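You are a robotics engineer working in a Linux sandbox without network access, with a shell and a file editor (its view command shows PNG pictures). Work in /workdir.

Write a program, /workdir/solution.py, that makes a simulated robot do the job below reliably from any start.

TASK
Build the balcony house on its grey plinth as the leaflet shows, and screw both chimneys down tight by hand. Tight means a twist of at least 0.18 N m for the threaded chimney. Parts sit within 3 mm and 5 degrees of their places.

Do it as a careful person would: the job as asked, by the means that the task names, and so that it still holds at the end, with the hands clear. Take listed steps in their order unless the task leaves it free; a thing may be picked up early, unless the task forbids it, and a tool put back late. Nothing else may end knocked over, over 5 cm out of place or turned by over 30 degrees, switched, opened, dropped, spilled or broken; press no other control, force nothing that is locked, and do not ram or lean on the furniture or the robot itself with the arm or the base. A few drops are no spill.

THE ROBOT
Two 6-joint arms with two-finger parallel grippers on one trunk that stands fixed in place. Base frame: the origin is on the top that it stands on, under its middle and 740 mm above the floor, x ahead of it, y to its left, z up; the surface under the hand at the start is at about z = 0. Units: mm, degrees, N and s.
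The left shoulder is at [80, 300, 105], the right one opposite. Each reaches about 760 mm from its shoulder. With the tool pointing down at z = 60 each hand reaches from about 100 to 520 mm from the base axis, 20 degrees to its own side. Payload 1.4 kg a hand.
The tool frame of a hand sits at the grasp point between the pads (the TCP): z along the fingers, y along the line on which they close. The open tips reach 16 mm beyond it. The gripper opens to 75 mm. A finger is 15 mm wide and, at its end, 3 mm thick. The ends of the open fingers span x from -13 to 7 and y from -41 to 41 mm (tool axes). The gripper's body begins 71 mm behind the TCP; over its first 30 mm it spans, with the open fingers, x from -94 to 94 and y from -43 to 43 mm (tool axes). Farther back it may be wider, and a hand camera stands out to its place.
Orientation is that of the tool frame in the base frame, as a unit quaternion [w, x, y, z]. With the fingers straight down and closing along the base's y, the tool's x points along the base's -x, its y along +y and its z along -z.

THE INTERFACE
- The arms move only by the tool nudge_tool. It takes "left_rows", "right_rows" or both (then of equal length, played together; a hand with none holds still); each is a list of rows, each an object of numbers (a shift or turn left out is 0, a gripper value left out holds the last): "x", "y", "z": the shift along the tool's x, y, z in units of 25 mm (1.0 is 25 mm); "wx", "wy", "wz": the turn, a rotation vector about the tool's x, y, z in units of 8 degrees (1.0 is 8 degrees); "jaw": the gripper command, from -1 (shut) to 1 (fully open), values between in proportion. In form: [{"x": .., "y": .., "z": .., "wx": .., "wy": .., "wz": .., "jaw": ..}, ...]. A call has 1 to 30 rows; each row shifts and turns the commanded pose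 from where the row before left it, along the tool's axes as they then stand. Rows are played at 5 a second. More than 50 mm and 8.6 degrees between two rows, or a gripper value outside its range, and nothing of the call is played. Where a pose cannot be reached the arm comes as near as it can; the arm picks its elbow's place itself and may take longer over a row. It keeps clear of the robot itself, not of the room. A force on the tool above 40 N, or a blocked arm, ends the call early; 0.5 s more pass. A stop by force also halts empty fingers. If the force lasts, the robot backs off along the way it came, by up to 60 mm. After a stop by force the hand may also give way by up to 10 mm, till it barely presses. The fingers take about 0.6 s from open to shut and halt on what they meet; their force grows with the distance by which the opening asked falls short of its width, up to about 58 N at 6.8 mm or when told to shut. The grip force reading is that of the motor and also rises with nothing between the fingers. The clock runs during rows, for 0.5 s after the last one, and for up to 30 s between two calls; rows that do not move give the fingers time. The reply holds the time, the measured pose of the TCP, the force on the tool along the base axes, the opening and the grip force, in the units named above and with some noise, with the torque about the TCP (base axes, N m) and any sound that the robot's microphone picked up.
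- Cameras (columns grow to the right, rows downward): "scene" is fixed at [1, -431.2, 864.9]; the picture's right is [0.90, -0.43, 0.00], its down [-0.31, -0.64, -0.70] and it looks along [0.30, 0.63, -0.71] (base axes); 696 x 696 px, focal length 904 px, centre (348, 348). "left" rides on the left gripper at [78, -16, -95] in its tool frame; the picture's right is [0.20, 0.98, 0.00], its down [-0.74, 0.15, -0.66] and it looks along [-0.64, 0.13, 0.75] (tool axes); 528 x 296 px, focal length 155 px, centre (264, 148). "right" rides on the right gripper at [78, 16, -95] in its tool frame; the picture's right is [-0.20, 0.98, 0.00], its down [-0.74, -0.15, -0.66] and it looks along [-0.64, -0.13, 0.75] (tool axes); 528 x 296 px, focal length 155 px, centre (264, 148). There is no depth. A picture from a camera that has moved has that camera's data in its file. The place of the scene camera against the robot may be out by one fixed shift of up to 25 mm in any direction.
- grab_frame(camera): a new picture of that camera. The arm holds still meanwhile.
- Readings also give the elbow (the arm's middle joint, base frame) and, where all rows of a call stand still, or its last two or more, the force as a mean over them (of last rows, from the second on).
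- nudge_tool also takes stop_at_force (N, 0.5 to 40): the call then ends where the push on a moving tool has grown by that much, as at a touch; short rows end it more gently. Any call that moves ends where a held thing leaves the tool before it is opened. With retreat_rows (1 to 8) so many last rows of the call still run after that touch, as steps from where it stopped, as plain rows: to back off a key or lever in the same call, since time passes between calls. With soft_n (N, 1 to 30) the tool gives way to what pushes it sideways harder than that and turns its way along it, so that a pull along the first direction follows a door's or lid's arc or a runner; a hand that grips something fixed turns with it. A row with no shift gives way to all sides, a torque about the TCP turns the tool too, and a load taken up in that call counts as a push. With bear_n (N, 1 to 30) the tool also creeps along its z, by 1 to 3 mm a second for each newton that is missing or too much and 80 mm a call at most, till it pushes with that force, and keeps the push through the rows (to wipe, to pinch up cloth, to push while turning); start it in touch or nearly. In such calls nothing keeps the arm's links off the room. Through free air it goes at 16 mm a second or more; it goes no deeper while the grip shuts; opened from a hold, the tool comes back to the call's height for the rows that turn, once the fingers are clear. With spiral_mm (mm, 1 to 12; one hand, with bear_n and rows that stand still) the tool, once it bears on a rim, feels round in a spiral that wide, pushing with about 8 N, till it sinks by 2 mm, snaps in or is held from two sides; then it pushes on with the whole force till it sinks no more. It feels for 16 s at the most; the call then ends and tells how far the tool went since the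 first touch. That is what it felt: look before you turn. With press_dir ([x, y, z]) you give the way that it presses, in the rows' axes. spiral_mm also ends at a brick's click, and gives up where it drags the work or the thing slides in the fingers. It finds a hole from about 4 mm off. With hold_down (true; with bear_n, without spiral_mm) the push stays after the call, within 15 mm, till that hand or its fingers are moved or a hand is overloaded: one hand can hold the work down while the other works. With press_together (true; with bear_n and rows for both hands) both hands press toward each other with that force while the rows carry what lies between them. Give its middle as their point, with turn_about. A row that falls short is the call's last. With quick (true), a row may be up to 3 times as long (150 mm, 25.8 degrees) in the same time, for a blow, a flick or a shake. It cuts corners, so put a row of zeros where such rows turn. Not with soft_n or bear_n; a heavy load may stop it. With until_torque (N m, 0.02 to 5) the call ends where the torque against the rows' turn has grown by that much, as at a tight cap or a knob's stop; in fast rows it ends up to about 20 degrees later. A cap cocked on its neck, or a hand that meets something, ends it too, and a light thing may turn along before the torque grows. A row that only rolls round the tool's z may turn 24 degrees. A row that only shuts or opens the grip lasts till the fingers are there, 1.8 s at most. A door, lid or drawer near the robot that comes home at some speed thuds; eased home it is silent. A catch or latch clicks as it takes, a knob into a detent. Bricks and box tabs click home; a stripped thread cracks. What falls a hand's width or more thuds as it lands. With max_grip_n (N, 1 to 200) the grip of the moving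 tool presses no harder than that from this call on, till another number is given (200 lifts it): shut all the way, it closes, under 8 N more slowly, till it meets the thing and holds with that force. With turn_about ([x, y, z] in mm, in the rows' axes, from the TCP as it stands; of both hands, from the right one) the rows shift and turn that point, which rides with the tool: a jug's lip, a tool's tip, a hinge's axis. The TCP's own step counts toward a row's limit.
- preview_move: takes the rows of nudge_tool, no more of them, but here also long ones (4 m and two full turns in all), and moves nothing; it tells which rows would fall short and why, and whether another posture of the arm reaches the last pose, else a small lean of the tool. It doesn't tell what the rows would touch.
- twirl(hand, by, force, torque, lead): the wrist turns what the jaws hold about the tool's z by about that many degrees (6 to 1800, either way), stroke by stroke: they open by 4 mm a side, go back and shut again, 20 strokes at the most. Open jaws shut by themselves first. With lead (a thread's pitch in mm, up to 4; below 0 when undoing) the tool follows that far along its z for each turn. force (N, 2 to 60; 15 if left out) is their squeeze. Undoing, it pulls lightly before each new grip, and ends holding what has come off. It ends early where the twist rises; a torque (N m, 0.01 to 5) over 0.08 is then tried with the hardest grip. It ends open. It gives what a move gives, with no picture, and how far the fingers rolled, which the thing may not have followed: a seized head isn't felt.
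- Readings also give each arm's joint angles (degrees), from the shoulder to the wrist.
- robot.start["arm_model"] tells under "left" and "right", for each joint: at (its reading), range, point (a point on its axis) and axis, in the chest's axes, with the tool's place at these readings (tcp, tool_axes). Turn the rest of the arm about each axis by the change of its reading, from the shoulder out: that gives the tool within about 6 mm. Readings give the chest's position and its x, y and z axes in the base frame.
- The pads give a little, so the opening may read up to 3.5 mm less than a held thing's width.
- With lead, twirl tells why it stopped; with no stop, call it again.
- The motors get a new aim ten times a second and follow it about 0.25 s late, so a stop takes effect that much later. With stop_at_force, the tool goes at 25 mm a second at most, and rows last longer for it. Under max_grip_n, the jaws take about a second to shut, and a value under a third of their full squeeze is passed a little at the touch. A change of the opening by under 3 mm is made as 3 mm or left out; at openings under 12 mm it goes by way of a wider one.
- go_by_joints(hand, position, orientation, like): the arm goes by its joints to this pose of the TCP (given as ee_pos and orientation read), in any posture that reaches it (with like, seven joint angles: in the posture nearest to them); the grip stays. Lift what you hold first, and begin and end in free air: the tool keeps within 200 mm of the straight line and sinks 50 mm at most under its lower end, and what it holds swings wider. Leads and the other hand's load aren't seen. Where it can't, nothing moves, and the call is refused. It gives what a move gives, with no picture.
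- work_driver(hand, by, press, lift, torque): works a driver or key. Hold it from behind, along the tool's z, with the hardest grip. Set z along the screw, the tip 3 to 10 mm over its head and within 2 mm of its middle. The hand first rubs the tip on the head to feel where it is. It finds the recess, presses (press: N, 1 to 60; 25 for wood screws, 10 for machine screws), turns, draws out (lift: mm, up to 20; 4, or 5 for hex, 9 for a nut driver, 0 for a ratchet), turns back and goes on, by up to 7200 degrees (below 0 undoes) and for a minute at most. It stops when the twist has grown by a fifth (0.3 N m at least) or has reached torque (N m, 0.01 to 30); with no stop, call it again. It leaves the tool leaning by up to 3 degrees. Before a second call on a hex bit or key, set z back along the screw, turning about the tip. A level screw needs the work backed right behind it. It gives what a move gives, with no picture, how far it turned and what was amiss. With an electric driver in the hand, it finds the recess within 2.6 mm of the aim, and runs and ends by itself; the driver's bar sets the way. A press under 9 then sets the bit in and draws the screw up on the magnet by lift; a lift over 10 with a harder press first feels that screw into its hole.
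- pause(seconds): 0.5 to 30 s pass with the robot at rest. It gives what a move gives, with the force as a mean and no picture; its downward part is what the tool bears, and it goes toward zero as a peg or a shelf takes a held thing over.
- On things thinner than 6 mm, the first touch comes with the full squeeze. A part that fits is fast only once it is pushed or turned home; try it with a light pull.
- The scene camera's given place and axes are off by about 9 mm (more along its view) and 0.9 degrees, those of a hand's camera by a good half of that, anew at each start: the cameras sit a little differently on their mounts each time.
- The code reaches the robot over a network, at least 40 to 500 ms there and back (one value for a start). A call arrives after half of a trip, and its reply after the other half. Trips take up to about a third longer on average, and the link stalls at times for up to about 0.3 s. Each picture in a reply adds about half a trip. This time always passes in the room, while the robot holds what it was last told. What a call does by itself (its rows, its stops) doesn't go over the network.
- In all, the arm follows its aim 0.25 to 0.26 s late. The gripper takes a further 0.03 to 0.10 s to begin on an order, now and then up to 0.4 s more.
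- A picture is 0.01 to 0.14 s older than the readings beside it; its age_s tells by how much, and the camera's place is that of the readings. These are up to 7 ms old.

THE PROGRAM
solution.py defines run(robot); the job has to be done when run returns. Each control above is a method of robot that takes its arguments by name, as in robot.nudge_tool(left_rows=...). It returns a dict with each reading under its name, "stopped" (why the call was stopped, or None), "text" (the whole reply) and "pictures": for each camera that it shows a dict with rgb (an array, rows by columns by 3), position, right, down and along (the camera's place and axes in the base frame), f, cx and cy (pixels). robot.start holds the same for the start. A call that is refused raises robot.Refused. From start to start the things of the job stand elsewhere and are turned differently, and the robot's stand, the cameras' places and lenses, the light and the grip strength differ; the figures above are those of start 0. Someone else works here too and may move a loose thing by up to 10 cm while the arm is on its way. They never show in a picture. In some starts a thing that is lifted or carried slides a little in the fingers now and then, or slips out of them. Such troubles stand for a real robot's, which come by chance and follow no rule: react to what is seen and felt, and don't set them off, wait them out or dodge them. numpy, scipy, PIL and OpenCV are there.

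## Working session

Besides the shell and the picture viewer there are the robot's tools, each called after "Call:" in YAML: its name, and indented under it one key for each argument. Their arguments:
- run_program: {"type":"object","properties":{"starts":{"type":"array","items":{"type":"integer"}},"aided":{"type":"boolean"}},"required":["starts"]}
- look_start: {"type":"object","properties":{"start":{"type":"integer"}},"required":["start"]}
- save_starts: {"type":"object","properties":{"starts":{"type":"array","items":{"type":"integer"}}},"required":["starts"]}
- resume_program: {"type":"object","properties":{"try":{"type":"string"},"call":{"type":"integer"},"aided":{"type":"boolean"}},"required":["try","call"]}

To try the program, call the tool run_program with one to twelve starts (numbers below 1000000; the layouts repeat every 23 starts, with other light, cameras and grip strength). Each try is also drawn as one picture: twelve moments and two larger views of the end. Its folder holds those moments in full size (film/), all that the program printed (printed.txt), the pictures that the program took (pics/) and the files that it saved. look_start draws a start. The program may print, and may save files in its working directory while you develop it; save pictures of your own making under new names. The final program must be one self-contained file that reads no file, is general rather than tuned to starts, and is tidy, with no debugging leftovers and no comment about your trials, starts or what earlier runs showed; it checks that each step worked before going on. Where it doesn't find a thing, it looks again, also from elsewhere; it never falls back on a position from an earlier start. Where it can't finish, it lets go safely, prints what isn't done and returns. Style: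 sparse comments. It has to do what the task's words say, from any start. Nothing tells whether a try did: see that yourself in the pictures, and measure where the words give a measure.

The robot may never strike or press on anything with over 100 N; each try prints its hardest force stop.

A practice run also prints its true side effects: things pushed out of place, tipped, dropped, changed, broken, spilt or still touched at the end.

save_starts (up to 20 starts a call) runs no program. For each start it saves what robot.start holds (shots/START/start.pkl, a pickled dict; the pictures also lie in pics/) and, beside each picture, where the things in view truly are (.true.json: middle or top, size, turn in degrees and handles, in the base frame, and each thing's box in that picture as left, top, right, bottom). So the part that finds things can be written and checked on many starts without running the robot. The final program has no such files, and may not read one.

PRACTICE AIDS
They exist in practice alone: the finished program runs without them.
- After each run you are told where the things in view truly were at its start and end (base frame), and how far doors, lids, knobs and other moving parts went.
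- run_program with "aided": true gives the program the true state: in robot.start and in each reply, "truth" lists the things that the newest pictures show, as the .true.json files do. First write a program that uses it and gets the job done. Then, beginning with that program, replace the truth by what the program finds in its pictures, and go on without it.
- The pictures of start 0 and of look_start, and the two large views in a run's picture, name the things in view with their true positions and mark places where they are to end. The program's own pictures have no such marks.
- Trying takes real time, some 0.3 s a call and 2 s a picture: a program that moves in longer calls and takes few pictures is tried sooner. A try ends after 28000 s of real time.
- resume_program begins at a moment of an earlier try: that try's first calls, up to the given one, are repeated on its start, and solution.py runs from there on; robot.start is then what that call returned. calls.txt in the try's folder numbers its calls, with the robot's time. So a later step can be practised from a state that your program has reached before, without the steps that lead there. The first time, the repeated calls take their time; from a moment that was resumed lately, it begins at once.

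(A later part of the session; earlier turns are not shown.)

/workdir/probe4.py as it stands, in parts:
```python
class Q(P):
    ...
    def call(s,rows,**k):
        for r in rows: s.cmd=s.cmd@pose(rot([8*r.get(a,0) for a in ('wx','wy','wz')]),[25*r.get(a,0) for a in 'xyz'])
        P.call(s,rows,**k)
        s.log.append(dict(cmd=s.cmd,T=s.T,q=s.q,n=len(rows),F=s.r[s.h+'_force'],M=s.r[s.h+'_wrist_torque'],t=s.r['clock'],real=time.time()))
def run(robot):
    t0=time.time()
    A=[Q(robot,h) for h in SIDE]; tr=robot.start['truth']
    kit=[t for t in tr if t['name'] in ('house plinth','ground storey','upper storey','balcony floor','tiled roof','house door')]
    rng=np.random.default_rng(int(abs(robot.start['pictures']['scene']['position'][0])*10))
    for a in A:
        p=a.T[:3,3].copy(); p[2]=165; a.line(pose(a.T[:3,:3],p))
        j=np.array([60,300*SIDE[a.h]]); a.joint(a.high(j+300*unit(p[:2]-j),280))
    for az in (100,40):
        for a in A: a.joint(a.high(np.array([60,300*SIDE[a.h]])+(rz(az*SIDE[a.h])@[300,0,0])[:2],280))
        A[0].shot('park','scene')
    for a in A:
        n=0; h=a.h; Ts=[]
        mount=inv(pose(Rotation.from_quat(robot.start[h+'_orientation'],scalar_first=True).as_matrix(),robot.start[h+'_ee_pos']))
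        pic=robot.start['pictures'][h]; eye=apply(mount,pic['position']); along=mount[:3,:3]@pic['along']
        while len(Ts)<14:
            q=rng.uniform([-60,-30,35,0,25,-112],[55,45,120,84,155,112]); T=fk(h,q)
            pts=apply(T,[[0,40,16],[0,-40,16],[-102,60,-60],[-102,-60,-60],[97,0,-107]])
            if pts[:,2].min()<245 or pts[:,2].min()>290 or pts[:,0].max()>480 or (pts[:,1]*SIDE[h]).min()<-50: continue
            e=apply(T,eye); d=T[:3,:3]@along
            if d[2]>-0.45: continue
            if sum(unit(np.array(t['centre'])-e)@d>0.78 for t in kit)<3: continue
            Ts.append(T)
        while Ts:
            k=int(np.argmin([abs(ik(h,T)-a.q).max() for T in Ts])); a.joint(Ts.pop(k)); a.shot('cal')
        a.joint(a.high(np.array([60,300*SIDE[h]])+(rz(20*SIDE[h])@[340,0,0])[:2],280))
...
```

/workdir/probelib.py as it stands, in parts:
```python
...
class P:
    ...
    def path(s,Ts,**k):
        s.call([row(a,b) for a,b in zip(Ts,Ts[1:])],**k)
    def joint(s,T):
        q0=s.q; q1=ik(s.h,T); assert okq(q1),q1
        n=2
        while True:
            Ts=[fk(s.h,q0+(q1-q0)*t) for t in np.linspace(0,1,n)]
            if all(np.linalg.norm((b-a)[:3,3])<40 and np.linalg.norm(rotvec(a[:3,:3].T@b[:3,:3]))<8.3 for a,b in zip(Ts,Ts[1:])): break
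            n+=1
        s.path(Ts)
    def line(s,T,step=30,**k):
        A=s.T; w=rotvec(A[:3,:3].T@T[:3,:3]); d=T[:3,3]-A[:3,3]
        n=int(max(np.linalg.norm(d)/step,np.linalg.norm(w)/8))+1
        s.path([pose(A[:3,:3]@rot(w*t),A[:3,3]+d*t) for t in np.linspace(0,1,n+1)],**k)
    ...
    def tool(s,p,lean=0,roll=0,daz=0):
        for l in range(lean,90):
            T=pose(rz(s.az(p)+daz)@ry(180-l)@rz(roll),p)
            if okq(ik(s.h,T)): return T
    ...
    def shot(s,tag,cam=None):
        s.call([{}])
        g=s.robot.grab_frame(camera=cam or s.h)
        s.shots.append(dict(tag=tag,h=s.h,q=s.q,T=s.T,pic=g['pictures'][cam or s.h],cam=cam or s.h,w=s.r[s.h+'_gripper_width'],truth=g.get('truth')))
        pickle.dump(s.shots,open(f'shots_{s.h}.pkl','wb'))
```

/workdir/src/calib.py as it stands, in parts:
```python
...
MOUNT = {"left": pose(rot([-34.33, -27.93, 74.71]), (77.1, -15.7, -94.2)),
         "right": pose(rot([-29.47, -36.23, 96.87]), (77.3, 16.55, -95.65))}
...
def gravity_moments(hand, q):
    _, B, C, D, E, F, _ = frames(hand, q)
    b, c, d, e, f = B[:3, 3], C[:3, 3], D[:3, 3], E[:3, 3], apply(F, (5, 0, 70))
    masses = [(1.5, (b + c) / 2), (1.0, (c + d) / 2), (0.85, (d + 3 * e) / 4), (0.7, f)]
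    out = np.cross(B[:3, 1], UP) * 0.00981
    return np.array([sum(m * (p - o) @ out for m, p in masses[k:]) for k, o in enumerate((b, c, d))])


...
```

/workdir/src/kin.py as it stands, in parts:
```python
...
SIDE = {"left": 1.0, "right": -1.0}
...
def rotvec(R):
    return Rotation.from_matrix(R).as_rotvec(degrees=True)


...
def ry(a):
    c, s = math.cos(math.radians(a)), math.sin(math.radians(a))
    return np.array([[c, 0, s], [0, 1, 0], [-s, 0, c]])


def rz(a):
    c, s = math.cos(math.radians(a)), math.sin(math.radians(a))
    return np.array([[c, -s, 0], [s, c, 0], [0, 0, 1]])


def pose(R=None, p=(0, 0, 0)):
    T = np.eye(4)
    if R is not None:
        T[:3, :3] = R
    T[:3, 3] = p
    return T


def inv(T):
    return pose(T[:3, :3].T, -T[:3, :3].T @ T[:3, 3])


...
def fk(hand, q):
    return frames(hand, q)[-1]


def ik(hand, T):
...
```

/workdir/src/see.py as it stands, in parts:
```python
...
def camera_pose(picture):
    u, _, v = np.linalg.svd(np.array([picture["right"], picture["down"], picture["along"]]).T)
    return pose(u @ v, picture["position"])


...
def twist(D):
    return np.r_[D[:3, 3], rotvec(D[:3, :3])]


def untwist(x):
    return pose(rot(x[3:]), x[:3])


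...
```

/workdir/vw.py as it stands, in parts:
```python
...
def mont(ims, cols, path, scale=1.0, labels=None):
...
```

Call:
run_program:
  starts: [0,1,4,5,14,16]
  aided: true

```text
start 0: the program ran to its end; ended at 133 s after 120 calls; force stops 0; side effects: none; picture: runs/006_start0/film.png
truly, at the start (base frame, mm): house plinth middle [428.0, 203.0, 106.0], turned 176.0 degrees; ground storey middle [123.0, 483.0, 35.0], turned 105.0 degrees; balcony floor middle [238.0, 409.0, 9.0], turned -92.0 degrees; upper storey middle [452.0, 362.0, 36.0], turned -54.0 degrees; tiled roof middle [484.0, 558.0, 18.0], turned -113.0 degrees; house door middle [430.0, -5.0, 38.0], turned -90.0 degrees; balcony shutter middle [430.0, 53.0, 38.0], turned -90.0 degrees; balcony shutter middle [430.0, -63.0, 38.0], turned -90.0 degrees; baluster middle [303.0, 235.0, 20.0], turned -113.0 degrees; baluster middle [239.0, 127.0, 20.0], turned -104.0 degrees; baluster middle [501.0, 4.0, 20.0], turned 94.0 degrees; baluster middle [465.0, 81.0, 20.0], turned -96.0 degrees; handrail middle [160.0, 680.0, 6.0], turned -125.0 degrees; threaded chimney middle [216.0, 249.0, 15.0], turned 14.0 degrees; threaded chimney middle [298.0, 35.0, 15.0], turned -2.0 degrees; bus bumper middle [407.0, -286.0, 7.0], turned -90.0 degrees
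truly, at the end (base frame, mm): house plinth middle [428.0, 203.0, 106.0], turned 176.0 degrees; ground storey middle [123.0, 483.0, 35.0], turned 105.0 degrees; balcony floor middle [238.0, 409.0, 9.0], turned -92.0 degrees; upper storey middle [452.0, 362.0, 36.0], turned -54.0 degrees; tiled roof middle [484.0, 558.0, 18.0], turned -113.0 degrees; house door middle [430.0, -5.0, 38.0], turned -90.0 degrees; balcony shutter middle [430.0, 53.0, 38.0], turned -90.0 degrees; balcony shutter middle [430.0, -63.0, 38.0], turned -90.0 degrees; baluster middle [303.0, 235.0, 20.0], turned -113.0 degrees; baluster middle [239.0, 127.0, 20.0], turned -104.0 degrees; baluster middle [501.0, 4.0, 20.0], turned 94.0 degrees; baluster middle [465.0, 81.0, 20.0], turned -96.0 degrees; handrail middle [160.0, 680.0, 6.0], turned -125.0 degrees; threaded chimney middle [216.0, 249.0, 15.0], turned 14.0 degrees; threaded chimney middle [298.0, 35.0, 15.0], turned -2.0 degrees; leaflet middle [589.0, -480.0, 133.0], turned -90.0 degrees
real 8202 8330 sim 132.6

start 1: the program ran to its end; ended at 127 s after 120 calls; force stops 0; side effects: none; picture: runs/006_start1/film.png
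truly, at the start (base frame, mm): house plinth middle [384.0, -216.0, 106.0], turned -91.0 degrees; ground storey middle [114.0, -7.0, 35.0], turned 96.0 degrees; balcony floor middle [348.0, 7.0, 9.0], turned -92.0 degrees; upper storey middle [498.0, -169.0, 36.0], turned -94.0 degrees; tiled roof middle [513.0, 127.0, 18.0], turned 30.0 degrees; house door middle [430.0, -405.0, 38.0], turned -90.0 degrees; balcony shutter middle [430.0, -347.0, 38.0], turned -90.0 degrees; balcony shutter middle [430.0, -463.0, 38.0], turned -90.0 degrees; baluster middle [557.0, -494.0, 20.0], turned 163.0 degrees; baluster middle [497.0, -320.0, 20.0], turned -62.0 degrees; baluster middle [271.0, -176.0, 20.0], turned -49.0 degrees; baluster middle [605.0, -444.0, 20.0], turned 168.0 degrees; handrail middle [338.0, 185.0, 6.0], turned 119.0 degrees; threaded chimney middle [244.0, -223.0, 15.0], turned 150.0 degrees; threaded chimney middle [285.0, -363.0, 15.0], turned 92.0 degrees; lacquer tin middle [490.0, 345.0, 31.0], turned -90.0 degrees
truly, at the end (base frame, mm): house plinth middle [384.0, -216.0, 106.0], turned -91.0 degrees; ground storey middle [114.0, -7.0, 35.0], turned 96.0 degrees; balcony floor middle [348.0, 7.0, 9.0], turned -92.0 degrees; upper storey middle [498.0, -169.0, 36.0], turned -94.0 degrees; tiled roof middle [513.0, 127.0, 18.0], turned 30.0 degrees; house door middle [430.0, -405.0, 38.0], turned -90.0 degrees; balcony shutter middle [430.0, -347.0, 38.0], turned -90.0 degrees; balcony shutter middle [430.0, -463.0, 38.0], turned -90.0 degrees; baluster middle [557.0, -494.0, 20.0], turned 163.0 degrees; baluster middle [497.0, -320.0, 20.0], turned -62.0 degrees; baluster middle [271.0, -176.0, 20.0], turned -49.0 degrees; baluster middle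 [605.0, -444.0, 20.0], turned 168.0 degrees; handrail middle [338.0, 185.0, 6.0], turned 119.0 degrees; threaded chimney middle [244.0, -223.0, 15.0], turned 150.0 degrees; threaded chimney middle [285.0, -363.0, 15.0], turned 92.0 degrees; lacquer tin middle [490.0, 345.0, 31.0], turned -90.0 degrees
real 8224 8352 sim 127.1

start 4: the program ran to its end; ended at 168 s after 120 calls; force stops 0; side effects: none; picture: runs/006_start4/film.png
truly, at the start (base frame, mm): house plinth middle [412.0, -196.0, 106.0], turned -105.0 degrees; ground storey middle [182.0, 181.0, 35.0], turned 90.0 degrees; balcony floor middle [296.0, 1.0, 9.0], turned -93.0 degrees; upper storey middle [470.0, 23.0, 36.0], turned -88.0 degrees; tiled roof middle [364.0, 216.0, 18.0], turned -112.0 degrees; house door middle [430.0, -405.0, 38.0], turned -90.0 degrees; balcony shutter middle [430.0, -347.0, 38.0], turned -90.0 degrees; balcony shutter middle [430.0, -463.0, 38.0], turned -90.0 degrees; baluster middle [277.0, -355.0, 20.0], turned 152.0 degrees; baluster middle [258.0, -182.0, 20.0], turned 43.0 degrees; baluster middle [319.0, -390.0, 6.0], turned -90.0 degrees; baluster middle [228.0, -251.0, 20.0], turned 45.0 degrees; handrail middle [416.0, 24.0, 6.0], turned 88.0 degrees; threaded chimney middle [161.0, -108.0, 15.0], turned 101.0 degrees; threaded chimney middle [218.0, -349.0, 15.0], turned -124.0 degrees; lacquer tin middle [490.0, 345.0, 31.0], turned -90.0 degrees
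truly, at the end (base frame, mm): house plinth middle [412.0, -196.0, 106.0], turned -105.0 degrees; ground storey middle [182.0, 181.0, 35.0], turned 90.0 degrees; balcony floor middle [296.0, 1.0, 9.0], turned -93.0 degrees; upper storey middle [470.0, 23.0, 36.0], turned -88.0 degrees; tiled roof middle [364.0, 216.0, 18.0], turned -112.0 degrees; house door middle [430.0, -405.0, 38.0], turned -90.0 degrees; balcony shutter middle [430.0, -347.0, 38.0], turned -90.0 degrees; balcony shutter middle [430.0, -463.0, 38.0], turned -90.0 degrees; baluster middle [277.0, -355.0, 20.0], turned 152.0 degrees; baluster middle [258.0, -182.0, 20.0], turned 43.0 degrees; baluster middle [319.0, -390.0, 6.0], turned -90.0 degrees; baluster middle [228.0, -251.0, 20.0], turned 45.0 degrees; handrail middle [416.0, 24.0, 6.0], turned 88.0 degrees; threaded chimney middle [161.0, -108.0, 15.0], turned 101.0 degrees; threaded chimney middle [218.0, -349.0, 15.0], turned -124.0 degrees; lacquer tin middle [490.0, 345.0, 31.0], turned -90.0 degrees
real 8229 8381 sim 167.9

start 5: the program ran to its end; ended at 120 s after 120 calls; force stops 0; side effects: none; picture: runs/006_start5/film.png
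truly, at the start (base frame, mm): house plinth middle [399.0, 206.0, 106.0], turned -90.0 degrees; ground storey middle [177.0, 405.0, 35.0], turned 67.0 degrees; balcony floor middle [348.0, 408.0, 9.0], turned 168.0 degrees; upper storey middle [291.0, 575.0, 36.0], turned 108.0 degrees; tiled roof middle [400.0, 605.0, 18.0], turned -90.0 degrees; house door middle [430.0, -5.0, 38.0], turned -90.0 degrees; balcony shutter middle [430.0, 53.0, 38.0], turned -90.0 degrees; balcony shutter middle [430.0, -63.0, 38.0], turned -90.0 degrees; baluster middle [478.0, 345.0, 20.0], turned -97.0 degrees; baluster middle [485.0, 85.0, 20.0], turned 100.0 degrees; baluster middle [251.0, 52.0, 20.0], turned 115.0 degrees; baluster middle [268.0, 171.0, 20.0], turned 40.0 degrees; handrail middle [504.0, 606.0, 6.0], turned -92.0 degrees; threaded chimney middle [181.0, 117.0, 15.0], turned 76.0 degrees; threaded chimney middle [292.0, 95.0, 15.0], turned 17.0 degrees; bus bumper middle [407.0, -286.0, 7.0], turned -90.0 degrees
truly, at the end (base frame, mm): house plinth middle [399.0, 206.0, 106.0], turned -90.0 degrees; ground storey middle [177.0, 405.0, 35.0], turned 67.0 degrees; balcony floor middle [348.0, 408.0, 9.0], turned 168.0 degrees; upper storey middle [291.0, 575.0, 36.0], turned 108.0 degrees; tiled roof middle [400.0, 605.0, 18.0], turned -90.0 degrees; house door middle [430.0, -5.0, 38.0], turned -90.0 degrees; balcony shutter middle [430.0, 53.0, 38.0], turned -90.0 degrees; balcony shutter middle [430.0, -63.0, 38.0], turned -90.0 degrees; baluster middle [478.0, 345.0, 20.0], turned -97.0 degrees; baluster middle [485.0, 85.0, 20.0], turned 100.0 degrees; baluster middle [251.0, 52.0, 20.0], turned 115.0 degrees; baluster middle [268.0, 171.0, 20.0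], turned 40.0 degrees; handrail middle [504.0, 606.0, 6.0], turned -92.0 degrees; threaded chimney middle [181.0, 117.0, 15.0], turned 76.0 degrees; threaded chimney middle [292.0, 95.0, 15.0], turned 17.0 degrees; leaflet middle [589.0, -480.0, 133.0], turned -90.0 degrees
real 8208 8332 sim 120.3

start 14: the program ran to its end; ended at 129 s after 120 calls; force stops 0; side effects: none; picture: runs/006_start14/film.png
truly, at the start (base frame, mm): house plinth middle [368.0, 197.0, 106.0], turned -93.0 degrees; ground storey middle [201.0, 561.0, 35.0], turned 173.0 degrees; balcony floor middle [274.0, 391.0, 9.0], turned 135.0 degrees; upper storey middle [461.0, 388.0, 36.0], turned -82.0 degrees; tiled roof middle [410.0, 606.0, 18.0], turned 98.0 degrees; house door middle [430.0, -5.0, 38.0], turned -90.0 degrees; balcony shutter middle [430.0, 53.0, 38.0], turned -90.0 degrees; balcony shutter middle [430.0, -63.0, 38.0], turned -90.0 degrees; baluster middle [351.0, -123.0, 20.0], turned 25.0 degrees; baluster middle [228.0, 17.0, 20.0], turned -69.0 degrees; baluster middle [234.0, 91.0, 20.0], turned -5.0 degrees; baluster middle [482.0, 195.0, 20.0], turned 133.0 degrees; handrail middle [395.0, 400.0, 6.0], turned -91.0 degrees; threaded chimney middle [186.0, 160.0, 15.0], turned -41.0 degrees; threaded chimney middle [253.0, 129.0, 15.0], turned 164.0 degrees; bus bumper middle [407.0, -286.0, 7.0], turned -90.0 degrees
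truly, at the end (base frame, mm): house plinth middle [368.0, 197.0, 106.0], turned -93.0 degrees; ground storey middle [201.0, 561.0, 35.0], turned 173.0 degrees; balcony floor middle [274.0, 391.0, 9.0], turned 135.0 degrees; upper storey middle [461.0, 388.0, 36.0], turned -82.0 degrees; tiled roof middle [410.0, 606.0, 18.0], turned 98.0 degrees; house door middle [430.0, -5.0, 38.0], turned -90.0 degrees; balcony shutter middle [430.0, 53.0, 38.0], turned -90.0 degrees; balcony shutter middle [430.0, -63.0, 38.0], turned -90.0 degrees; baluster middle [228.0, 17.0, 20.0], turned -69.0 degrees; baluster middle [234.0, 91.0, 20.0], turned -5.0 degrees; baluster middle [482.0, 195.0, 20.0], turned 133.0 degrees; handrail middle [395.0, 400.0, 6.0], turned -91.0 degrees; threaded chimney middle [186.0, 160.0, 15.0], turned -41.0 degrees; threaded chimney middle [253.0, 129.0, 15.0], turned 164.0 degrees; wheel set middle [317.0, -288.0, 20.0], turned -90.0 degrees; leaflet middle [589.0, -480.0, 133.0], turned -90.0 degrees
real 8207 8336 sim 129.2

start 16: the program ran to its end; ended at 123 s after 121 calls; force stops 0; side effects: none; picture: runs/006_start16/film.png
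truly, at the start (base frame, mm): house plinth middle [423.0, -189.0, 106.0], turned 11.0 degrees; ground storey middle [250.0, 163.0, 35.0], turned 5.0 degrees; balcony floor middle [195.0, 9.0, 9.0], turned -62.0 degrees; upper storey middle [581.0, 168.0, 36.0], turned -96.0 degrees; tiled roof middle [256.0, 286.0, 18.0], turned 6.0 degrees; house door middle [430.0, -405.0, 38.0], turned -90.0 degrees; balcony shutter middle [430.0, -347.0, 38.0], turned -90.0 degrees; balcony shutter middle [430.0, -463.0, 38.0], turned -90.0 degrees; baluster middle [504.0, -323.0, 20.0], turned 152.0 degrees; baluster middle [310.0, -303.0, 20.0], turned 42.0 degrees; baluster middle [278.0, -139.0, 20.0], turned 172.0 degrees; baluster middle [496.0, -470.0, 20.0], turned 22.0 degrees; handrail middle [233.0, -208.0, 6.0], turned 171.0 degrees; threaded chimney middle [163.0, -286.0, 15.0], turned 88.0 degrees; lacquer tin middle [490.0, 345.0, 31.0], turned -90.0 degrees; lacquer tin middle [590.0, 330.0, 31.0], turned -90.0 degrees
truly, at the end (base frame, mm): house plinth middle [423.0, -189.0, 106.0], turned 11.0 degrees; ground storey middle [250.0, 163.0, 35.0], turned 5.0 degrees; balcony floor middle [195.0, 9.0, 9.0], turned -62.0 degrees; upper storey middle [581.0, 168.0, 36.0], turned -96.0 degrees; tiled roof middle [256.0, 286.0, 18.0], turned 6.0 degrees; house door middle [430.0, -405.0, 38.0], turned -90.0 degrees; balcony shutter middle [430.0, -347.0, 38.0], turned -90.0 degrees; balcony shutter middle [430.0, -463.0, 38.0], turned -90.0 degrees; baluster middle [504.0, -323.0, 20.0], turned 152.0 degrees; baluster middle [310.0, -303.0, 20.0], turned 42.0 degrees; baluster middle [278.0, -139.0, 20.0], turned 172.0 degrees; baluster middle [496.0,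 -470.0, 20.0], turned 22.0 degrees; handrail middle [233.0, -208.0, 6.0], turned 171.0 degrees; threaded chimney middle [206.0, -141.0, 15.0], turned -26.0 degrees; threaded chimney middle [163.0, -286.0, 15.0], turned 88.0 degrees; lacquer tin middle [490.0, 345.0, 31.0], turned -90.0 degrees
real 8207 8330 sim 123.0
```

```bash
cd /workdir
python - <<'E'
import pickle
from vw import *
ims=[]
for st in (0,1,4,5,14,16):
    S=pickle.load(open(f'runs/006_start{st}/shots_left.pkl','rb'))
    ims+=[S[0]['pic']['rgb']]
    seen={}
    for s in S+pickle.load(open(f'runs/006_start{st}/shots_right.pkl','rb')):
        for t in s['truth']:
            if not any(k in t['name'] for k in ('house','storey','balcony','roof','baluster','handrail','chimney')): seen[(t['name'],tuple(t['centre']))]=t['size']
    print(st,seen)
mont(ims,3,'v/a.png',0.9,labels=[0,1,4,5,14,16])
E
```

```text
0 {('wheel set', (317.0, -288.0, 20.0)): [39.0, 58.0, 39.0], ('leaflet', (634.0, 157.0, 133.0)): [420.0, 193.0, 265.0], ('bus chassis', (215.0, -480.0, 19.0)): [230.0, 35.0, 38.0], ('bus bonnet', (222.0, -205.0, 14.0)): [54.0, 58.0, 28.0], ('leaflet', (589.0, -480.0, 133.0)): [420.0, 193.0, 265.0]}
1 {('bus bonnet', (222.0, -605.0, 14.0)): [54.0, 58.0, 28.0], ('lacquer tin', (490.0, 345.0, 31.0)): [62.0, 62.0, 62.0], ('lacquer tin', (590.0, 330.0, 31.0)): [62.0, 62.0, 62.0]}
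4 {('bus bonnet', (222.0, -605.0, 14.0)): [54.0, 58.0, 28.0], ('lacquer tin', (490.0, 345.0, 31.0)): [62.0, 62.0, 62.0]}
5 {('wheel set', (225.0, -288.0, 20.0)): [39.0, 58.0, 39.0], ('wheel set', (317.0, -288.0, 20.0)): [39.0, 58.0, 39.0], ('leaflet', (627.0, 238.0, 133.0)): [420.0, 193.0, 265.0], ('bus chassis', (215.0, -480.0, 19.0)): [230.0, 35.0, 38.0], ('bus bonnet', (222.0, -205.0, 14.0)): [54.0, 58.0, 28.0]}
14 {('bus chassis', (215.0, -480.0, 19.0)): [230.0, 35.0, 38.0], ('bus bonnet', (222.0, -205.0, 14.0)): [54.0, 58.0, 28.0], ('leaflet', (609.0, 171.0, 133.0)): [420.0, 193.0, 265.0], ('lacquer tin', (490.0, 745.0, 31.0)): [62.0, 62.0, 62.0], ('wheel set', (317.0, -288.0, 20.0)): [39.0, 58.0, 39.0], ('wheel set', (225.0, -288.0, 20.0)): [39.0, 58.0, 39.0]}
16 {('wheel set', (317.0, -688.0, 20.0)): [39.0, 58.0, 39.0], ('bus bonnet', (222.0, -605.0, 14.0)): [54.0, 58.0, 28.0], ('lacquer tin', (490.0, 345.0, 31.0)): [62.0, 62.0, 62.0], ('lacquer tin', (590.0, 330.0, 31.0)): [62.0, 62.0, 62.0], ('leaflet', (631.0, -188.0, 133.0)): [420.0, 193.0, 265.0]}
```

View /workdir/v/a.png

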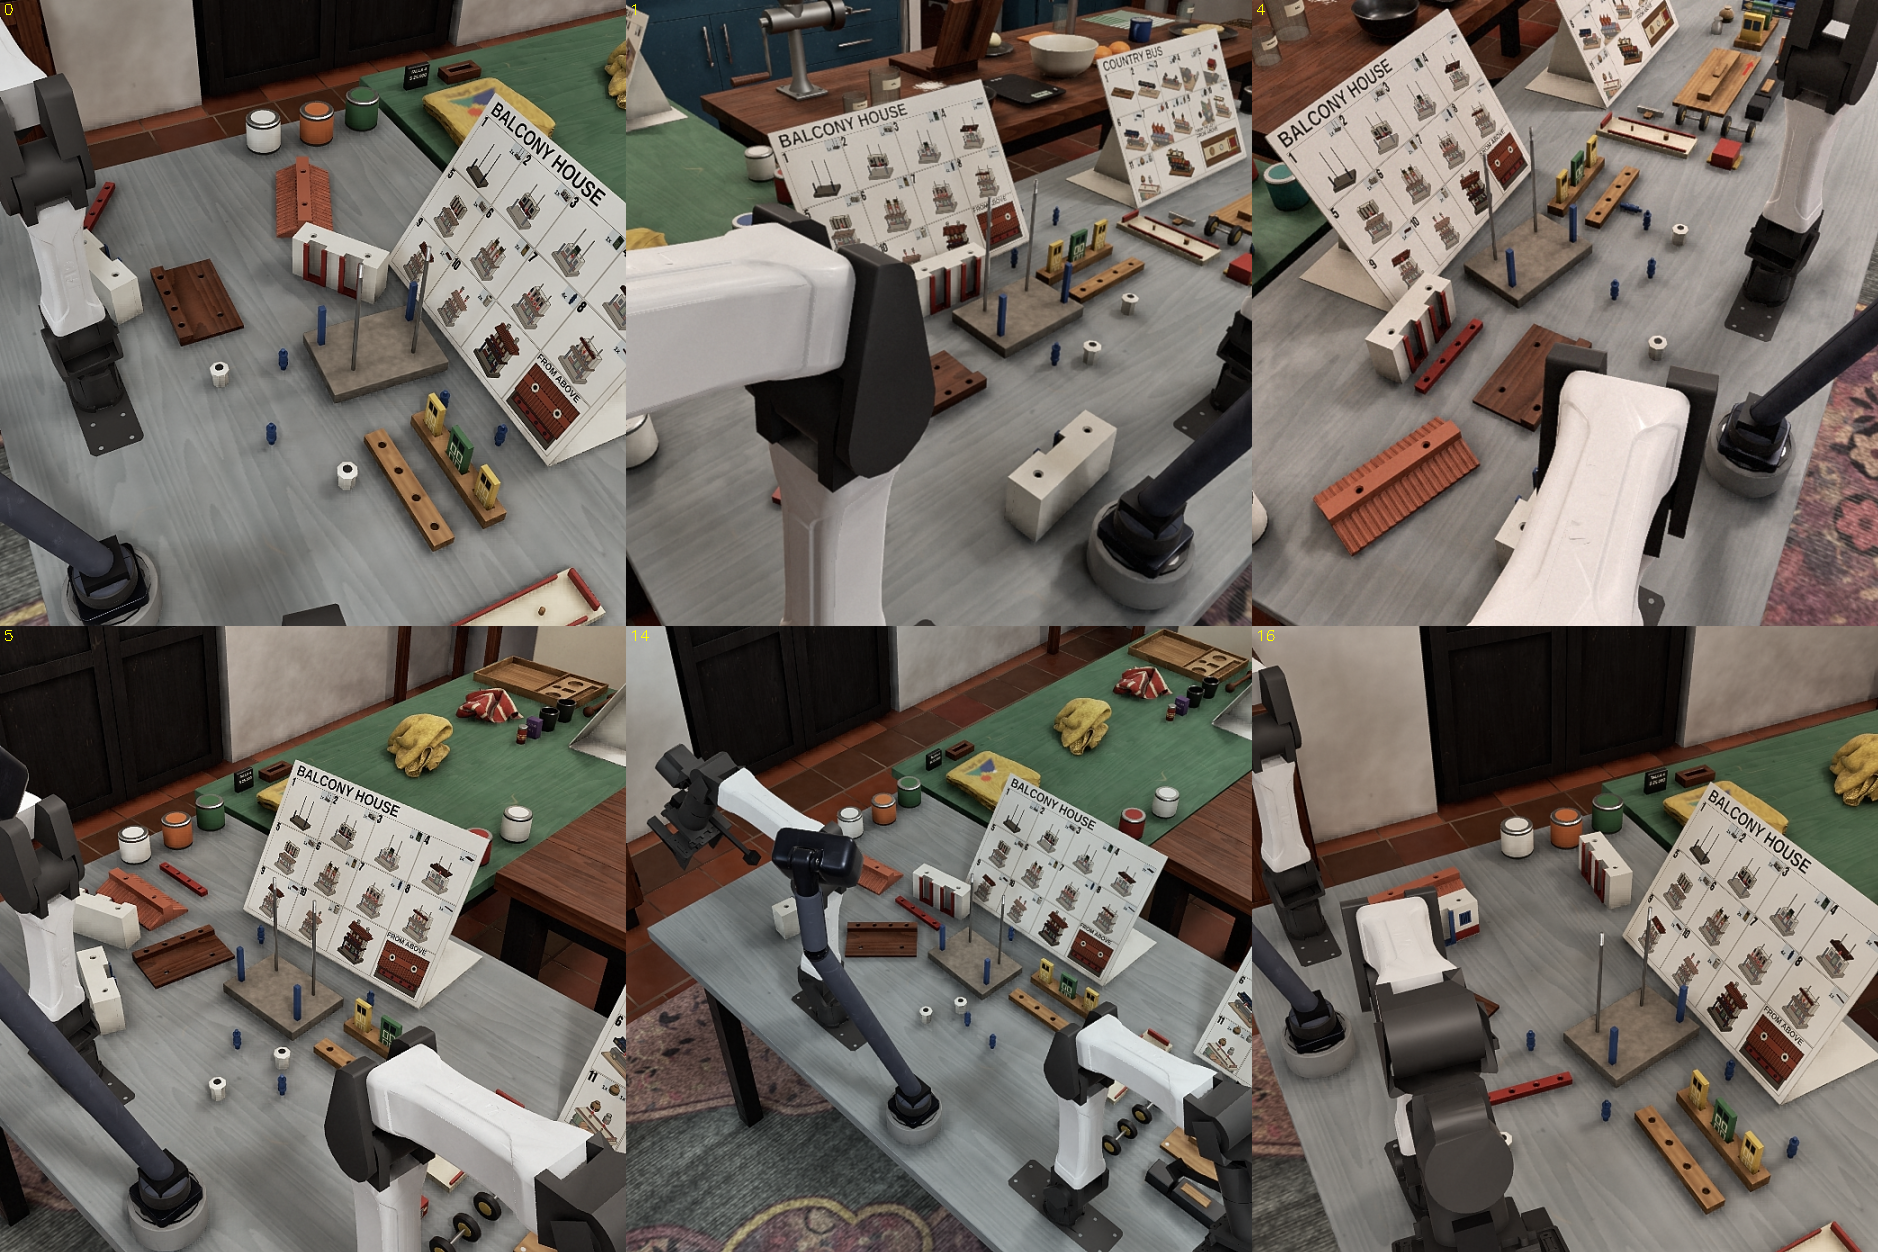

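```bash
cd /workdir; cat > an1.py <<'E'
import sys,pickle; sys.path.insert(0,'src')
from calib import *
from scipy.optimize import least_squares
np.set_printoptions(precision=2,suppress=True,linewidth=200)
for st in (0,1,4,5,14,16):
  for h in SIDE:
    L=pickle.load(open(f'runs/006_start{st}/log_{h}.pkl','rb'))
    Q=np.array([ik(h,l['T']) for l in L]); G=np.array([gravity_moments(h,q) for q in Q])
    def model(x):
        W=L[0]['cmd']@untwist(x[:6])@inv(L[0]['cmd'])
        C=np.array([ik(h,W@l['cmd']) for l in L]); C[:,1:4]+=G*x[12:15]
        b=np.tile(abs(x[6:12]),(len(L),1)); b[:,1:4]+=abs(G)*x[15:18]
        out=[Q[0]]
        for k in range(1,len(L)): out.append(np.clip(out[-1],C[k]-b[k],C[k]+b[k]))
        return np.array(out),C
    o=least_squares(lambda x:np.r_[(model(x)[0]-Q).ravel(),x[15:18]*.5],np.r_[np.zeros(6),[.4]*6,np.zeros(6)],loss='soft_l1',f_scale=0.1)
    M,C=model(o.x); print(st,h,'G',o.x[:6],'b',o.x[6:12],'sag',o.x[12:18],'sd',(M-Q).std(0))
    if st==0 and h=='left':
        for l,q,c in list(zip(L,Q,C))[-32:]: print(l['n'],round(l['t'],1),c-C[-21],q-Q[-21],l['F'],l['M'])
E
python an1.py
```

```text
0 left G [ 1.05 -0.38 11.98  0.07 -0.11 -0.07] b [0.32 0.34 2.52 0.05 0.47 0.31] sag [ 0.03 -0.04  0.06  0.04 -0.41  0.56] sd [0.41 0.34 0.4  0.26 0.27 0.35]
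1 52.4 [  32.67  -32.43   33.83  -18.98   12.99 -107.28] [  32.54  -31.13   33.21  -17.79   13.53 -107.47] [0.8, 0.8, 1.5] [0.0, 0.0, 0.03]
5 54.3 [ 26.43 -33.68  41.84 -34.96  38.8  -94.29] [ 26.71 -32.72  41.32 -33.47  38.17 -94.69] [0.1, -0.1, 2.2] [-0.03, 0.05, -0.01]
1 55.2 [ 26.43 -33.68  41.84 -34.96  38.8  -94.29] [ 26.64 -32.72  41.63 -33.78  38.38 -94.78] [0.4, -1.3, 0.9] [-0.01, 0.07, -0.01]
4 56.9 [ -1.99 -32.55  24.59  -4.03  23.23 -86.26] [ -0.67 -32.06  25.82  -4.01  23.9  -86.07] [-0.4, -0.8, 0.1] [0.02, -0.04, -0.01]
1 57.8 [ -1.99 -32.55  24.59  -4.03  23.23 -86.26] [ -0.65 -32.02  25.8   -3.97  24.04 -85.98] [-0.3, -0.3, 0.0] [0.04, -0.04, 0.02]
5 59.7 [  -2.51  -32.11   17.93    1.99   -6.22 -105.96] [  -2.26  -31.6    19.25    1.95   -5.77 -105.48] [-0.1, -0.4, -0.2] [0.03, 0.0, 0.0]
1 60.5 [  -2.51  -32.11   17.93    1.99   -6.22 -105.96] [  -2.24  -31.63   19.29    1.94   -5.75 -105.46] [0.4, -0.8, -0.8] [0.02, -0.04, 0.01]
9 63.3 [ -32.53  -17.51   19.45    3.12   34.79 -105.73] [ -32.22  -17.     19.65    2.91   33.94 -105.93] [0.5, 0.1, 0.7] [-0.04, -0.01, -0.01]
1 64.1 [ -32.53  -17.51   19.45    3.12   34.79 -105.73] [ -32.24  -16.98   19.62    2.93   33.97 -105.83] [-1.0, -0.2, 0.5] [-0.01, 0.01, -0.06]
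13 67.7 [-2.02 -2.24 -1.69 -2.07 -2.01 -2.01] [-2.16 -2.   -0.79 -1.07 -1.44 -2.47] [-1.2, 0.6, -1.5] [-0.02, 0.02, 0.01]
1 68.6 [-2.02 -2.24 -1.69 -2.07 -2.01 -2.01] [-2.16 -1.85 -1.05 -0.96 -1.48 -2.21] [-1.0, -1.3, -0.5] [0.03, -0.01, 0.0]
1 69.5 [0. 0. 0. 0. 0. 0.] [0. 0. 0. 0. 0. 0.] [-0.5, -0.2, 0.4] [0.02, -0.02, 0.01]
1 70.3 [-0.25 -0.28 -0.21 -0.26 -0.25 -0.25] [-0.16  0.17  0.03  0.17  0.02  0.05] [-0.7, -0.2, -0.6] [0.0, 0.03, 0.0]
1 71.2 [-0.5  -0.56 -0.42 -0.52 -0.5  -0.5 ] [-0.32  0.07  0.15  0.03 -0.27 -0.38] [1.1, 0.4, -1.0] [-0.01, -0.01, 0.02]
1 72.1 [-0.76 -0.84 -0.64 -0.78 -0.75 -0.75] [-0.39  0.03  0.11  0.01 -0.43 -0.41] [0.3, -0.6, -0.5] [-0.01, -0.01, 0.0]
1 73.0 [-1.01 -1.11 -0.85 -1.04 -1.   -1.  ] [-0.78  0.15 -0.53  0.18 -0.76 -1.07] [-0.1, -0.7, -1.2] [0.01, -0.01, 0.03]
1 73.8 [-1.26 -1.39 -1.06 -1.3  -1.25 -1.25] [-1.05  0.16 -0.76 -0.04 -1.15 -1.1 ] [-0.2, 0.2, -1.3] [0.0, -0.03, -0.01]
1 74.7 [-1.51 -1.67 -1.27 -1.55 -1.51 -1.5 ] [-1.2  -0.1  -0.61 -0.42 -1.25 -1.07] [0.3, 0.4, -0.7] [0.0, 0.03, 0.0]
1 75.5 [-1.77 -1.95 -1.48 -1.81 -1.76 -1.75] [-1.6  -0.31 -1.14 -0.47 -1.78 -1.66] [-0.6, -0.6, 0.2] [-0.03, 0.0, 0.01]
1 76.4 [-2.02 -2.23 -1.69 -2.07 -2.01 -2.01] [-1.94 -0.49 -1.37 -0.78 -1.89 -1.69] [0.5, -0.9, -0.1] [0.02, 0.0, 0.0]
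1 77.3 [-2.27 -2.51 -1.91 -2.33 -2.26 -2.26] [-2.17 -1.21 -1.33 -1.34 -2.07 -2.15] [1.4, 0.6, 1.3] [-0.03, 0.01, 0.02]
1 78.1 [-2.52 -2.79 -2.12 -2.59 -2.51 -2.51] [-2.58 -1.37 -1.64 -1.4  -2.64 -2.49] [-0.3, -1.0, -1.2] [-0.01, 0.0, 0.04]
1 79.0 [-2.27 -2.52 -1.9  -2.33 -2.26 -2.26] [-2.44 -1.55 -1.51 -1.7  -2.55 -2.49] [-0.3, 0.9, 0.4] [-0.03, 0.02, -0.03]
1 79.9 [-2.02 -2.24 -1.69 -2.07 -2.01 -2.01] [-2.39 -1.43 -1.66 -1.55 -2.64 -2.53] [0.5, 1.1, 0.7] [-0.03, -0.01, 0.02]
1 80.7 [-1.77 -1.96 -1.48 -1.81 -1.76 -1.75] [-2.23 -1.45 -1.53 -1.56 -2.32 -2.12] [0.7, 0.2, 0.5] [0.0, 0.01, -0.01]
1 81.6 [-1.51 -1.68 -1.27 -1.55 -1.51 -1.5 ] [-2.12 -1.42 -1.5  -1.4  -2.22 -2.04] [-0.2, 1.2, 0.7] [0.0, 0.0, -0.03]
1 82.5 [-1.26 -1.4  -1.06 -1.29 -1.25 -1.25] [-1.73 -0.92 -1.38 -1.21 -1.68 -1.5 ] [-0.2, 0.1, 0.3] [-0.02, -0.01, 0.03]
1 83.4 [-1.01 -1.12 -0.85 -1.03 -1.   -1.  ] [-1.49 -0.68 -1.04 -1.09 -1.38 -1.51] [-1.5, -0.1, 0.7] [0.02, -0.02, -0.01]
1 84.3 [-0.76 -0.84 -0.64 -0.78 -0.75 -0.75] [-1.29 -0.41 -0.83 -0.6  -1.35 -1.35] [0.0, -0.2, -0.7] [0.01, -0.01, -0.05]
1 85.2 [-0.5  -0.56 -0.42 -0.52 -0.5  -0.5 ] [-0.81 -0.15 -0.68 -0.34 -0.73 -0.83] [0.1, 1.2, -0.2] [0.0, -0.02, 0.01]
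1 86.0 [-0.25 -0.28 -0.21 -0.26 -0.25 -0.25] [-0.47 -0.05 -0.05 -0.36 -0.5  -0.7 ] [0.4, 0.5, 0.0] [0.02, 0.0, -0.01]
1 86.9 [ 0.  0. -0. -0.  0. -0.] [-0.26  0.4   0.02  0.2  -0.31 -0.33] [-0.1, 0.3, -1.4] [-0.01, -0.02, -0.02]
0 right G [ 0.82 -0.98 17.07  0.13 -0.13 -0.07] b [0.29 1.72 0.55 0.   0.46 0.31] sag [ 0.07 -0.12  0.39 -0.49  0.08  0.51] sd [0.34 0.47 0.53 0.52 0.36 0.48]
1 left G [ 0.08 -0.53  3.53 -0.05 -0.52 -0.02] b [0.4  0.   0.04 0.53 0.38 0.45] sag [ 0.1   0.62 -2.78 -0.3   0.12  0.04] sd [0.19 0.49 0.5  0.52 0.26 0.22]
1 right G [ 0.07 -0.32  0.16  0.04  0.18  0.12] b [ 0.38  0.2   0.28 -0.    0.5   0.55] sag [ 0.04 -0.04  0.18  0.09  0.06  0.56] sd [0.17 0.16 0.29 0.37 0.26 0.3 ]
4 left G [-0.12 -0.46  3.7  -0.04 -0.43  0.02] b [ 0.27 -0.    0.    0.5   0.37  0.41] sag [-0.17  0.49 -2.05  0.12  0.11 -0.06] sd [0.22 0.38 0.66 0.58 0.23 0.26]
4 right G [-0.63  0.48 -0.98  0.07  0.05  0.07] b [ 0.13  0.06  0.64 -0.    0.45  0.41] sag [-0.05  0.12 -0.37  0.13  0.02  0.33] sd [0.35 0.3  0.49 0.38 0.27 0.43]
5 left G [ 0.28  0.44  0.34 -0.07  0.18  0.23] b [0.24 0.   0.36 0.43 0.39 0.31] sag [ 0.01 -0.03  0.01  0.11  0.    0.21] sd [0.27 0.3  0.46 0.31 0.24 0.3 ]
5 right G [ 1.68  0.1  15.74  0.08 -0.04 -0.02] b [ 0.16  0.77  2.39 -0.24  0.36  0.42] sag [ 0.14 -0.02 -0.28 -0.33 -0.36  0.12] sd [0.28 0.28 0.35 0.46 0.24 0.46]
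14 left G [ 0.71 -0.14 -0.08 -0.13 -0.04 -0.02] b [ 0.33  0.27 10.51  0.5   0.35  0.5 ] sag [ 0.07 -0.05  0.04  0.04 -1.92  0.06] sd [0.32 0.24 0.35 0.33 0.28 0.38]
14 right G [ 1.65 -0.47 14.67  0.03 -0.17  0.03] b [ 0.3   0.47  0.31 -0.26  0.55  0.44] sag [ 0.01  0.05 -0.31 -0.01  0.05  0.09] sd [0.22 0.26 0.56 0.37 0.24 0.22]
16 left G [ 0.64  0.35 10.74 -0.16 -0.52  0.02] b [ 0.39  0.3  -0.    0.96  0.53  0.44] sag [ 0.03  0.02  0.06  0.05  0.1  -0.7 ] sd [0.26 0.17 0.31 0.26 0.24 0.36]
16 right G [-0.56 -0.73 13.73  0.   -0.19 -0.03] b [ 0.3   0.29  0.65 -0.    0.58  0.29] sag [-0.04  0.13 -0.43  0.04 -0.    0.57] sd [0.14 0.24 0.54 0.46 0.17 0.23]
```

```bash
cd /workdir; python - <<'E'
import sys,pickle; sys.path.insert(0,'src')
from calib import *
np.set_printoptions(precision=2,suppress=True,linewidth=200)
L=pickle.load(open(f'runs/006_start0/log_left.pkl','rb'))
for l in L[-25:]: print(l['q']-L[-21]['q'], twist(inv(l['T'])@fk('left',l['q'])), l['T'][:3,3])
S=pickle.load(open(f'runs/006_start0/shots_left.pkl','rb'))[2:]
print(np.std([twist(inv(s['T'])@camera_pose(s['pic'])@inv(MOUNT['left'])) for s in S],0))
print(np.std([twist(inv(fk('left',s['q']))@camera_pose(s['pic'])@inv(MOUNT['left'])) for s in S],0))
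E
```

```text
[ -32.2  -16.9   19.6    3.    34.  -105.9] [-0.28 -0.13  0.25  0.08 -0.01  0.01] [125.8 589.7 306.6]
[ -32.2  -16.9   19.6    3.    34.1 -105.9] [-0.18 -0.07  0.2   0.07  0.06  0.11] [125.6 589.7 306.7]
[-2.2 -1.9 -0.9 -0.9 -1.4 -2.5] [ 0.42  0.23  0.06 -0.02  0.13 -0.05] [372.1 420.1 274.2]
[-2.2 -1.8 -1.1 -0.9 -1.4 -2.3] [ 0.18  0.35  0.05 -0.06  0.03  0.02] [372.6 420.  274.6]
[0. 0. 0. 0. 0. 0.] [ 0.12 -0.14 -0.02  0.04 -0.03 -0.04] [375.6 410.4 257.4]
[-0.2  0.2  0.   0.2  0.  -0.1] [0.13 0.15 0.06 0.04 0.   0.08] [375.  411.2 256.1]
[-0.3  0.2  0.   0.2 -0.3 -0.4] [ 0.24 -0.32  0.12  0.08  0.12 -0.  ] [374.9 411.6 256.2]
[-0.4  0.2 -0.1  0.2 -0.4 -0.4] [ 0.08  0.    0.08  0.    0.11 -0.06] [375.  411.6 256.6]
[-0.8  0.2 -0.6  0.2 -0.8 -1.1] [-0.05 -0.11  0.02  0.07 -0.03 -0.03] [375.2 413.6 259.1]
[-1.   0.2 -0.7 -0.1 -1.1 -1.1] [ 0.13 -0.3   0.44  0.02 -0.    0.  ] [376.3 414.5 260.5]
[-1.2  0.  -0.8 -0.3 -1.2 -1.2] [-0.18  0.11 -0.22 -0.01 -0.01  0.09] [376.6 415.2 261.7]
[-1.6 -0.3 -1.1 -0.5 -1.8 -1.7] [ 0.16 -0.17  0.21  0.06 -0.01  0.  ] [376.7 416.6 265.8]
[-1.9 -0.4 -1.5 -0.7 -1.7 -1.7] [-0.05  0.18 -0.03 -0.13  0.01  0.01] [377.2 418.6 268.5]
[-2.1 -1.  -1.5 -1.2 -2.  -2.2] [ 0.06 -0.29  0.56  0.01  0.14  0.06] [376.8 419.7 273.2]
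[-2.6 -1.4 -1.6 -1.4 -2.6 -2.5] [ 0.28  0.09 -0.07 -0.01 -0.02 -0.04] [376.7 420.8 275.9]
[-2.4 -1.4 -1.7 -1.6 -2.5 -2.5] [-0.2  -0.21  0.15  0.01  0.03 -0.  ] [377.3 420.4 276.7]
[-2.3 -1.4 -1.6 -1.6 -2.5 -2.5] [ 0.19 -0.27  0.42 -0.05  0.01  0.  ] [377.5 419.9 276.6]
[-2.2 -1.4 -1.5 -1.6 -2.2 -2.1] [ 0.1   0.04  0.42 -0.07  0.   -0.03] [377.4 419.5 276. ]
[-2.1 -1.4 -1.5 -1.5 -2.1 -2.1] [-0.3   0.16  0.17 -0.07 -0.11  0.04] [377.  418.9 275.4]
[-1.7 -0.9 -1.4 -1.2 -1.6 -1.5] [ 0.05 -0.06 -0.03 -0.03 -0.04 -0.01] [377.9 418.  271.6]
[-1.5 -0.7 -1.  -1.1 -1.4 -1.5] [ 0.22 -0.16  0.03  0.06 -0.02 -0.05] [377.7 417.4 268.3]
[-1.3 -0.2 -1.  -0.5 -1.3 -1.4] [-0.1   0.12  0.58 -0.02  0.1   0.  ] [376.7 415.7 264.9]
[-0.8  0.  -0.9 -0.2 -0.7 -0.9] [-0.18 -0.08  0.01  0.02  0.04  0.05] [376.6 414.2 262.3]
[-0.4  0.1 -0.2 -0.2 -0.5 -0.7] [ 0.2  -0.58  0.19  0.08  0.12  0.03] [376.3 412.6 258.4]
[-0.3  0.4  0.   0.3 -0.3 -0.3] [ 0.45  0.1  -0.18  0.02  0.04 -0.1 ] [375.5 411.3 254.8]
[0.12 0.2  0.12 0.06 0.04 0.04]
[0.22 0.17 0.14 0.06 0.03 0.06]
```

```bash
cd /workdir; python - <<'E'
s=open('probe4.py').read()
open('probe5.py','w').write(s[:s.index('def run')]+'''def run(robot):
    a=Q(robot,'left'); p=a.T[:3,3].copy(); p[2]=165; a.line(pose(a.T[:3,:3],p))
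    a.joint(a.tool([400,300,290],50))
    def step(d,n,tag,rows=1):
        out=[]; T0=a.T
        for k in range(n):
            v=a.T[:3,:3].T@np.array(d,float)/25/rows
            a.call([dict(x=v[0],y=v[1],z=v[2])]*rows); out.append(np.r_[a.T[:3,3]-T0[:3,3],rotvec(a.T[:3,:3]@T0[:3,:3].T)])
        print(tag,d); print(np.round(np.array(out).T,1))
    step([0,0,0],8,'still'); step([0,0,-3],14,'down'); step([0.5,0,0],14,'x'); step([-0.5,0,0],16,'x'); step([0,0.5,0],14,'y'); step([0,-0.5,0],16,'y'); step([0,0,-20],6,'down',4); step([0,0,20],4,'up',4)
    b=Q(robot,'right'); p=b.T[:3,3].copy(); p[2]=165; p[1]-=30; b.line(pose(b.T[:3,:3],p)); b.call([dict(jaw=-1)])
    T=pose(rz(10)@ry(180-45),[300,-250,160]); b.joint(T); T=pose(rz(40)@ry(180-35),[330,-275,100]); b.line(T); T[:3,3]=[350,-285,24]; b.line(T); b.line(T)
    for k in range(7):
        T[1,3]+=20; T[0,3]+=4; b.line(T,step=5,stop_at_force=20)
        print(b.T[:3,3],b.r['right_force'],b.r['stopped'])
    T[:3,3]+=[-40,-40,30]; b.line(T); b.shot('x','scene')
    print(b.r['text'][:900])
''')
E
cat src/kin.py probelib.py probe5.py > solution.py
```

```text
(no output)
```

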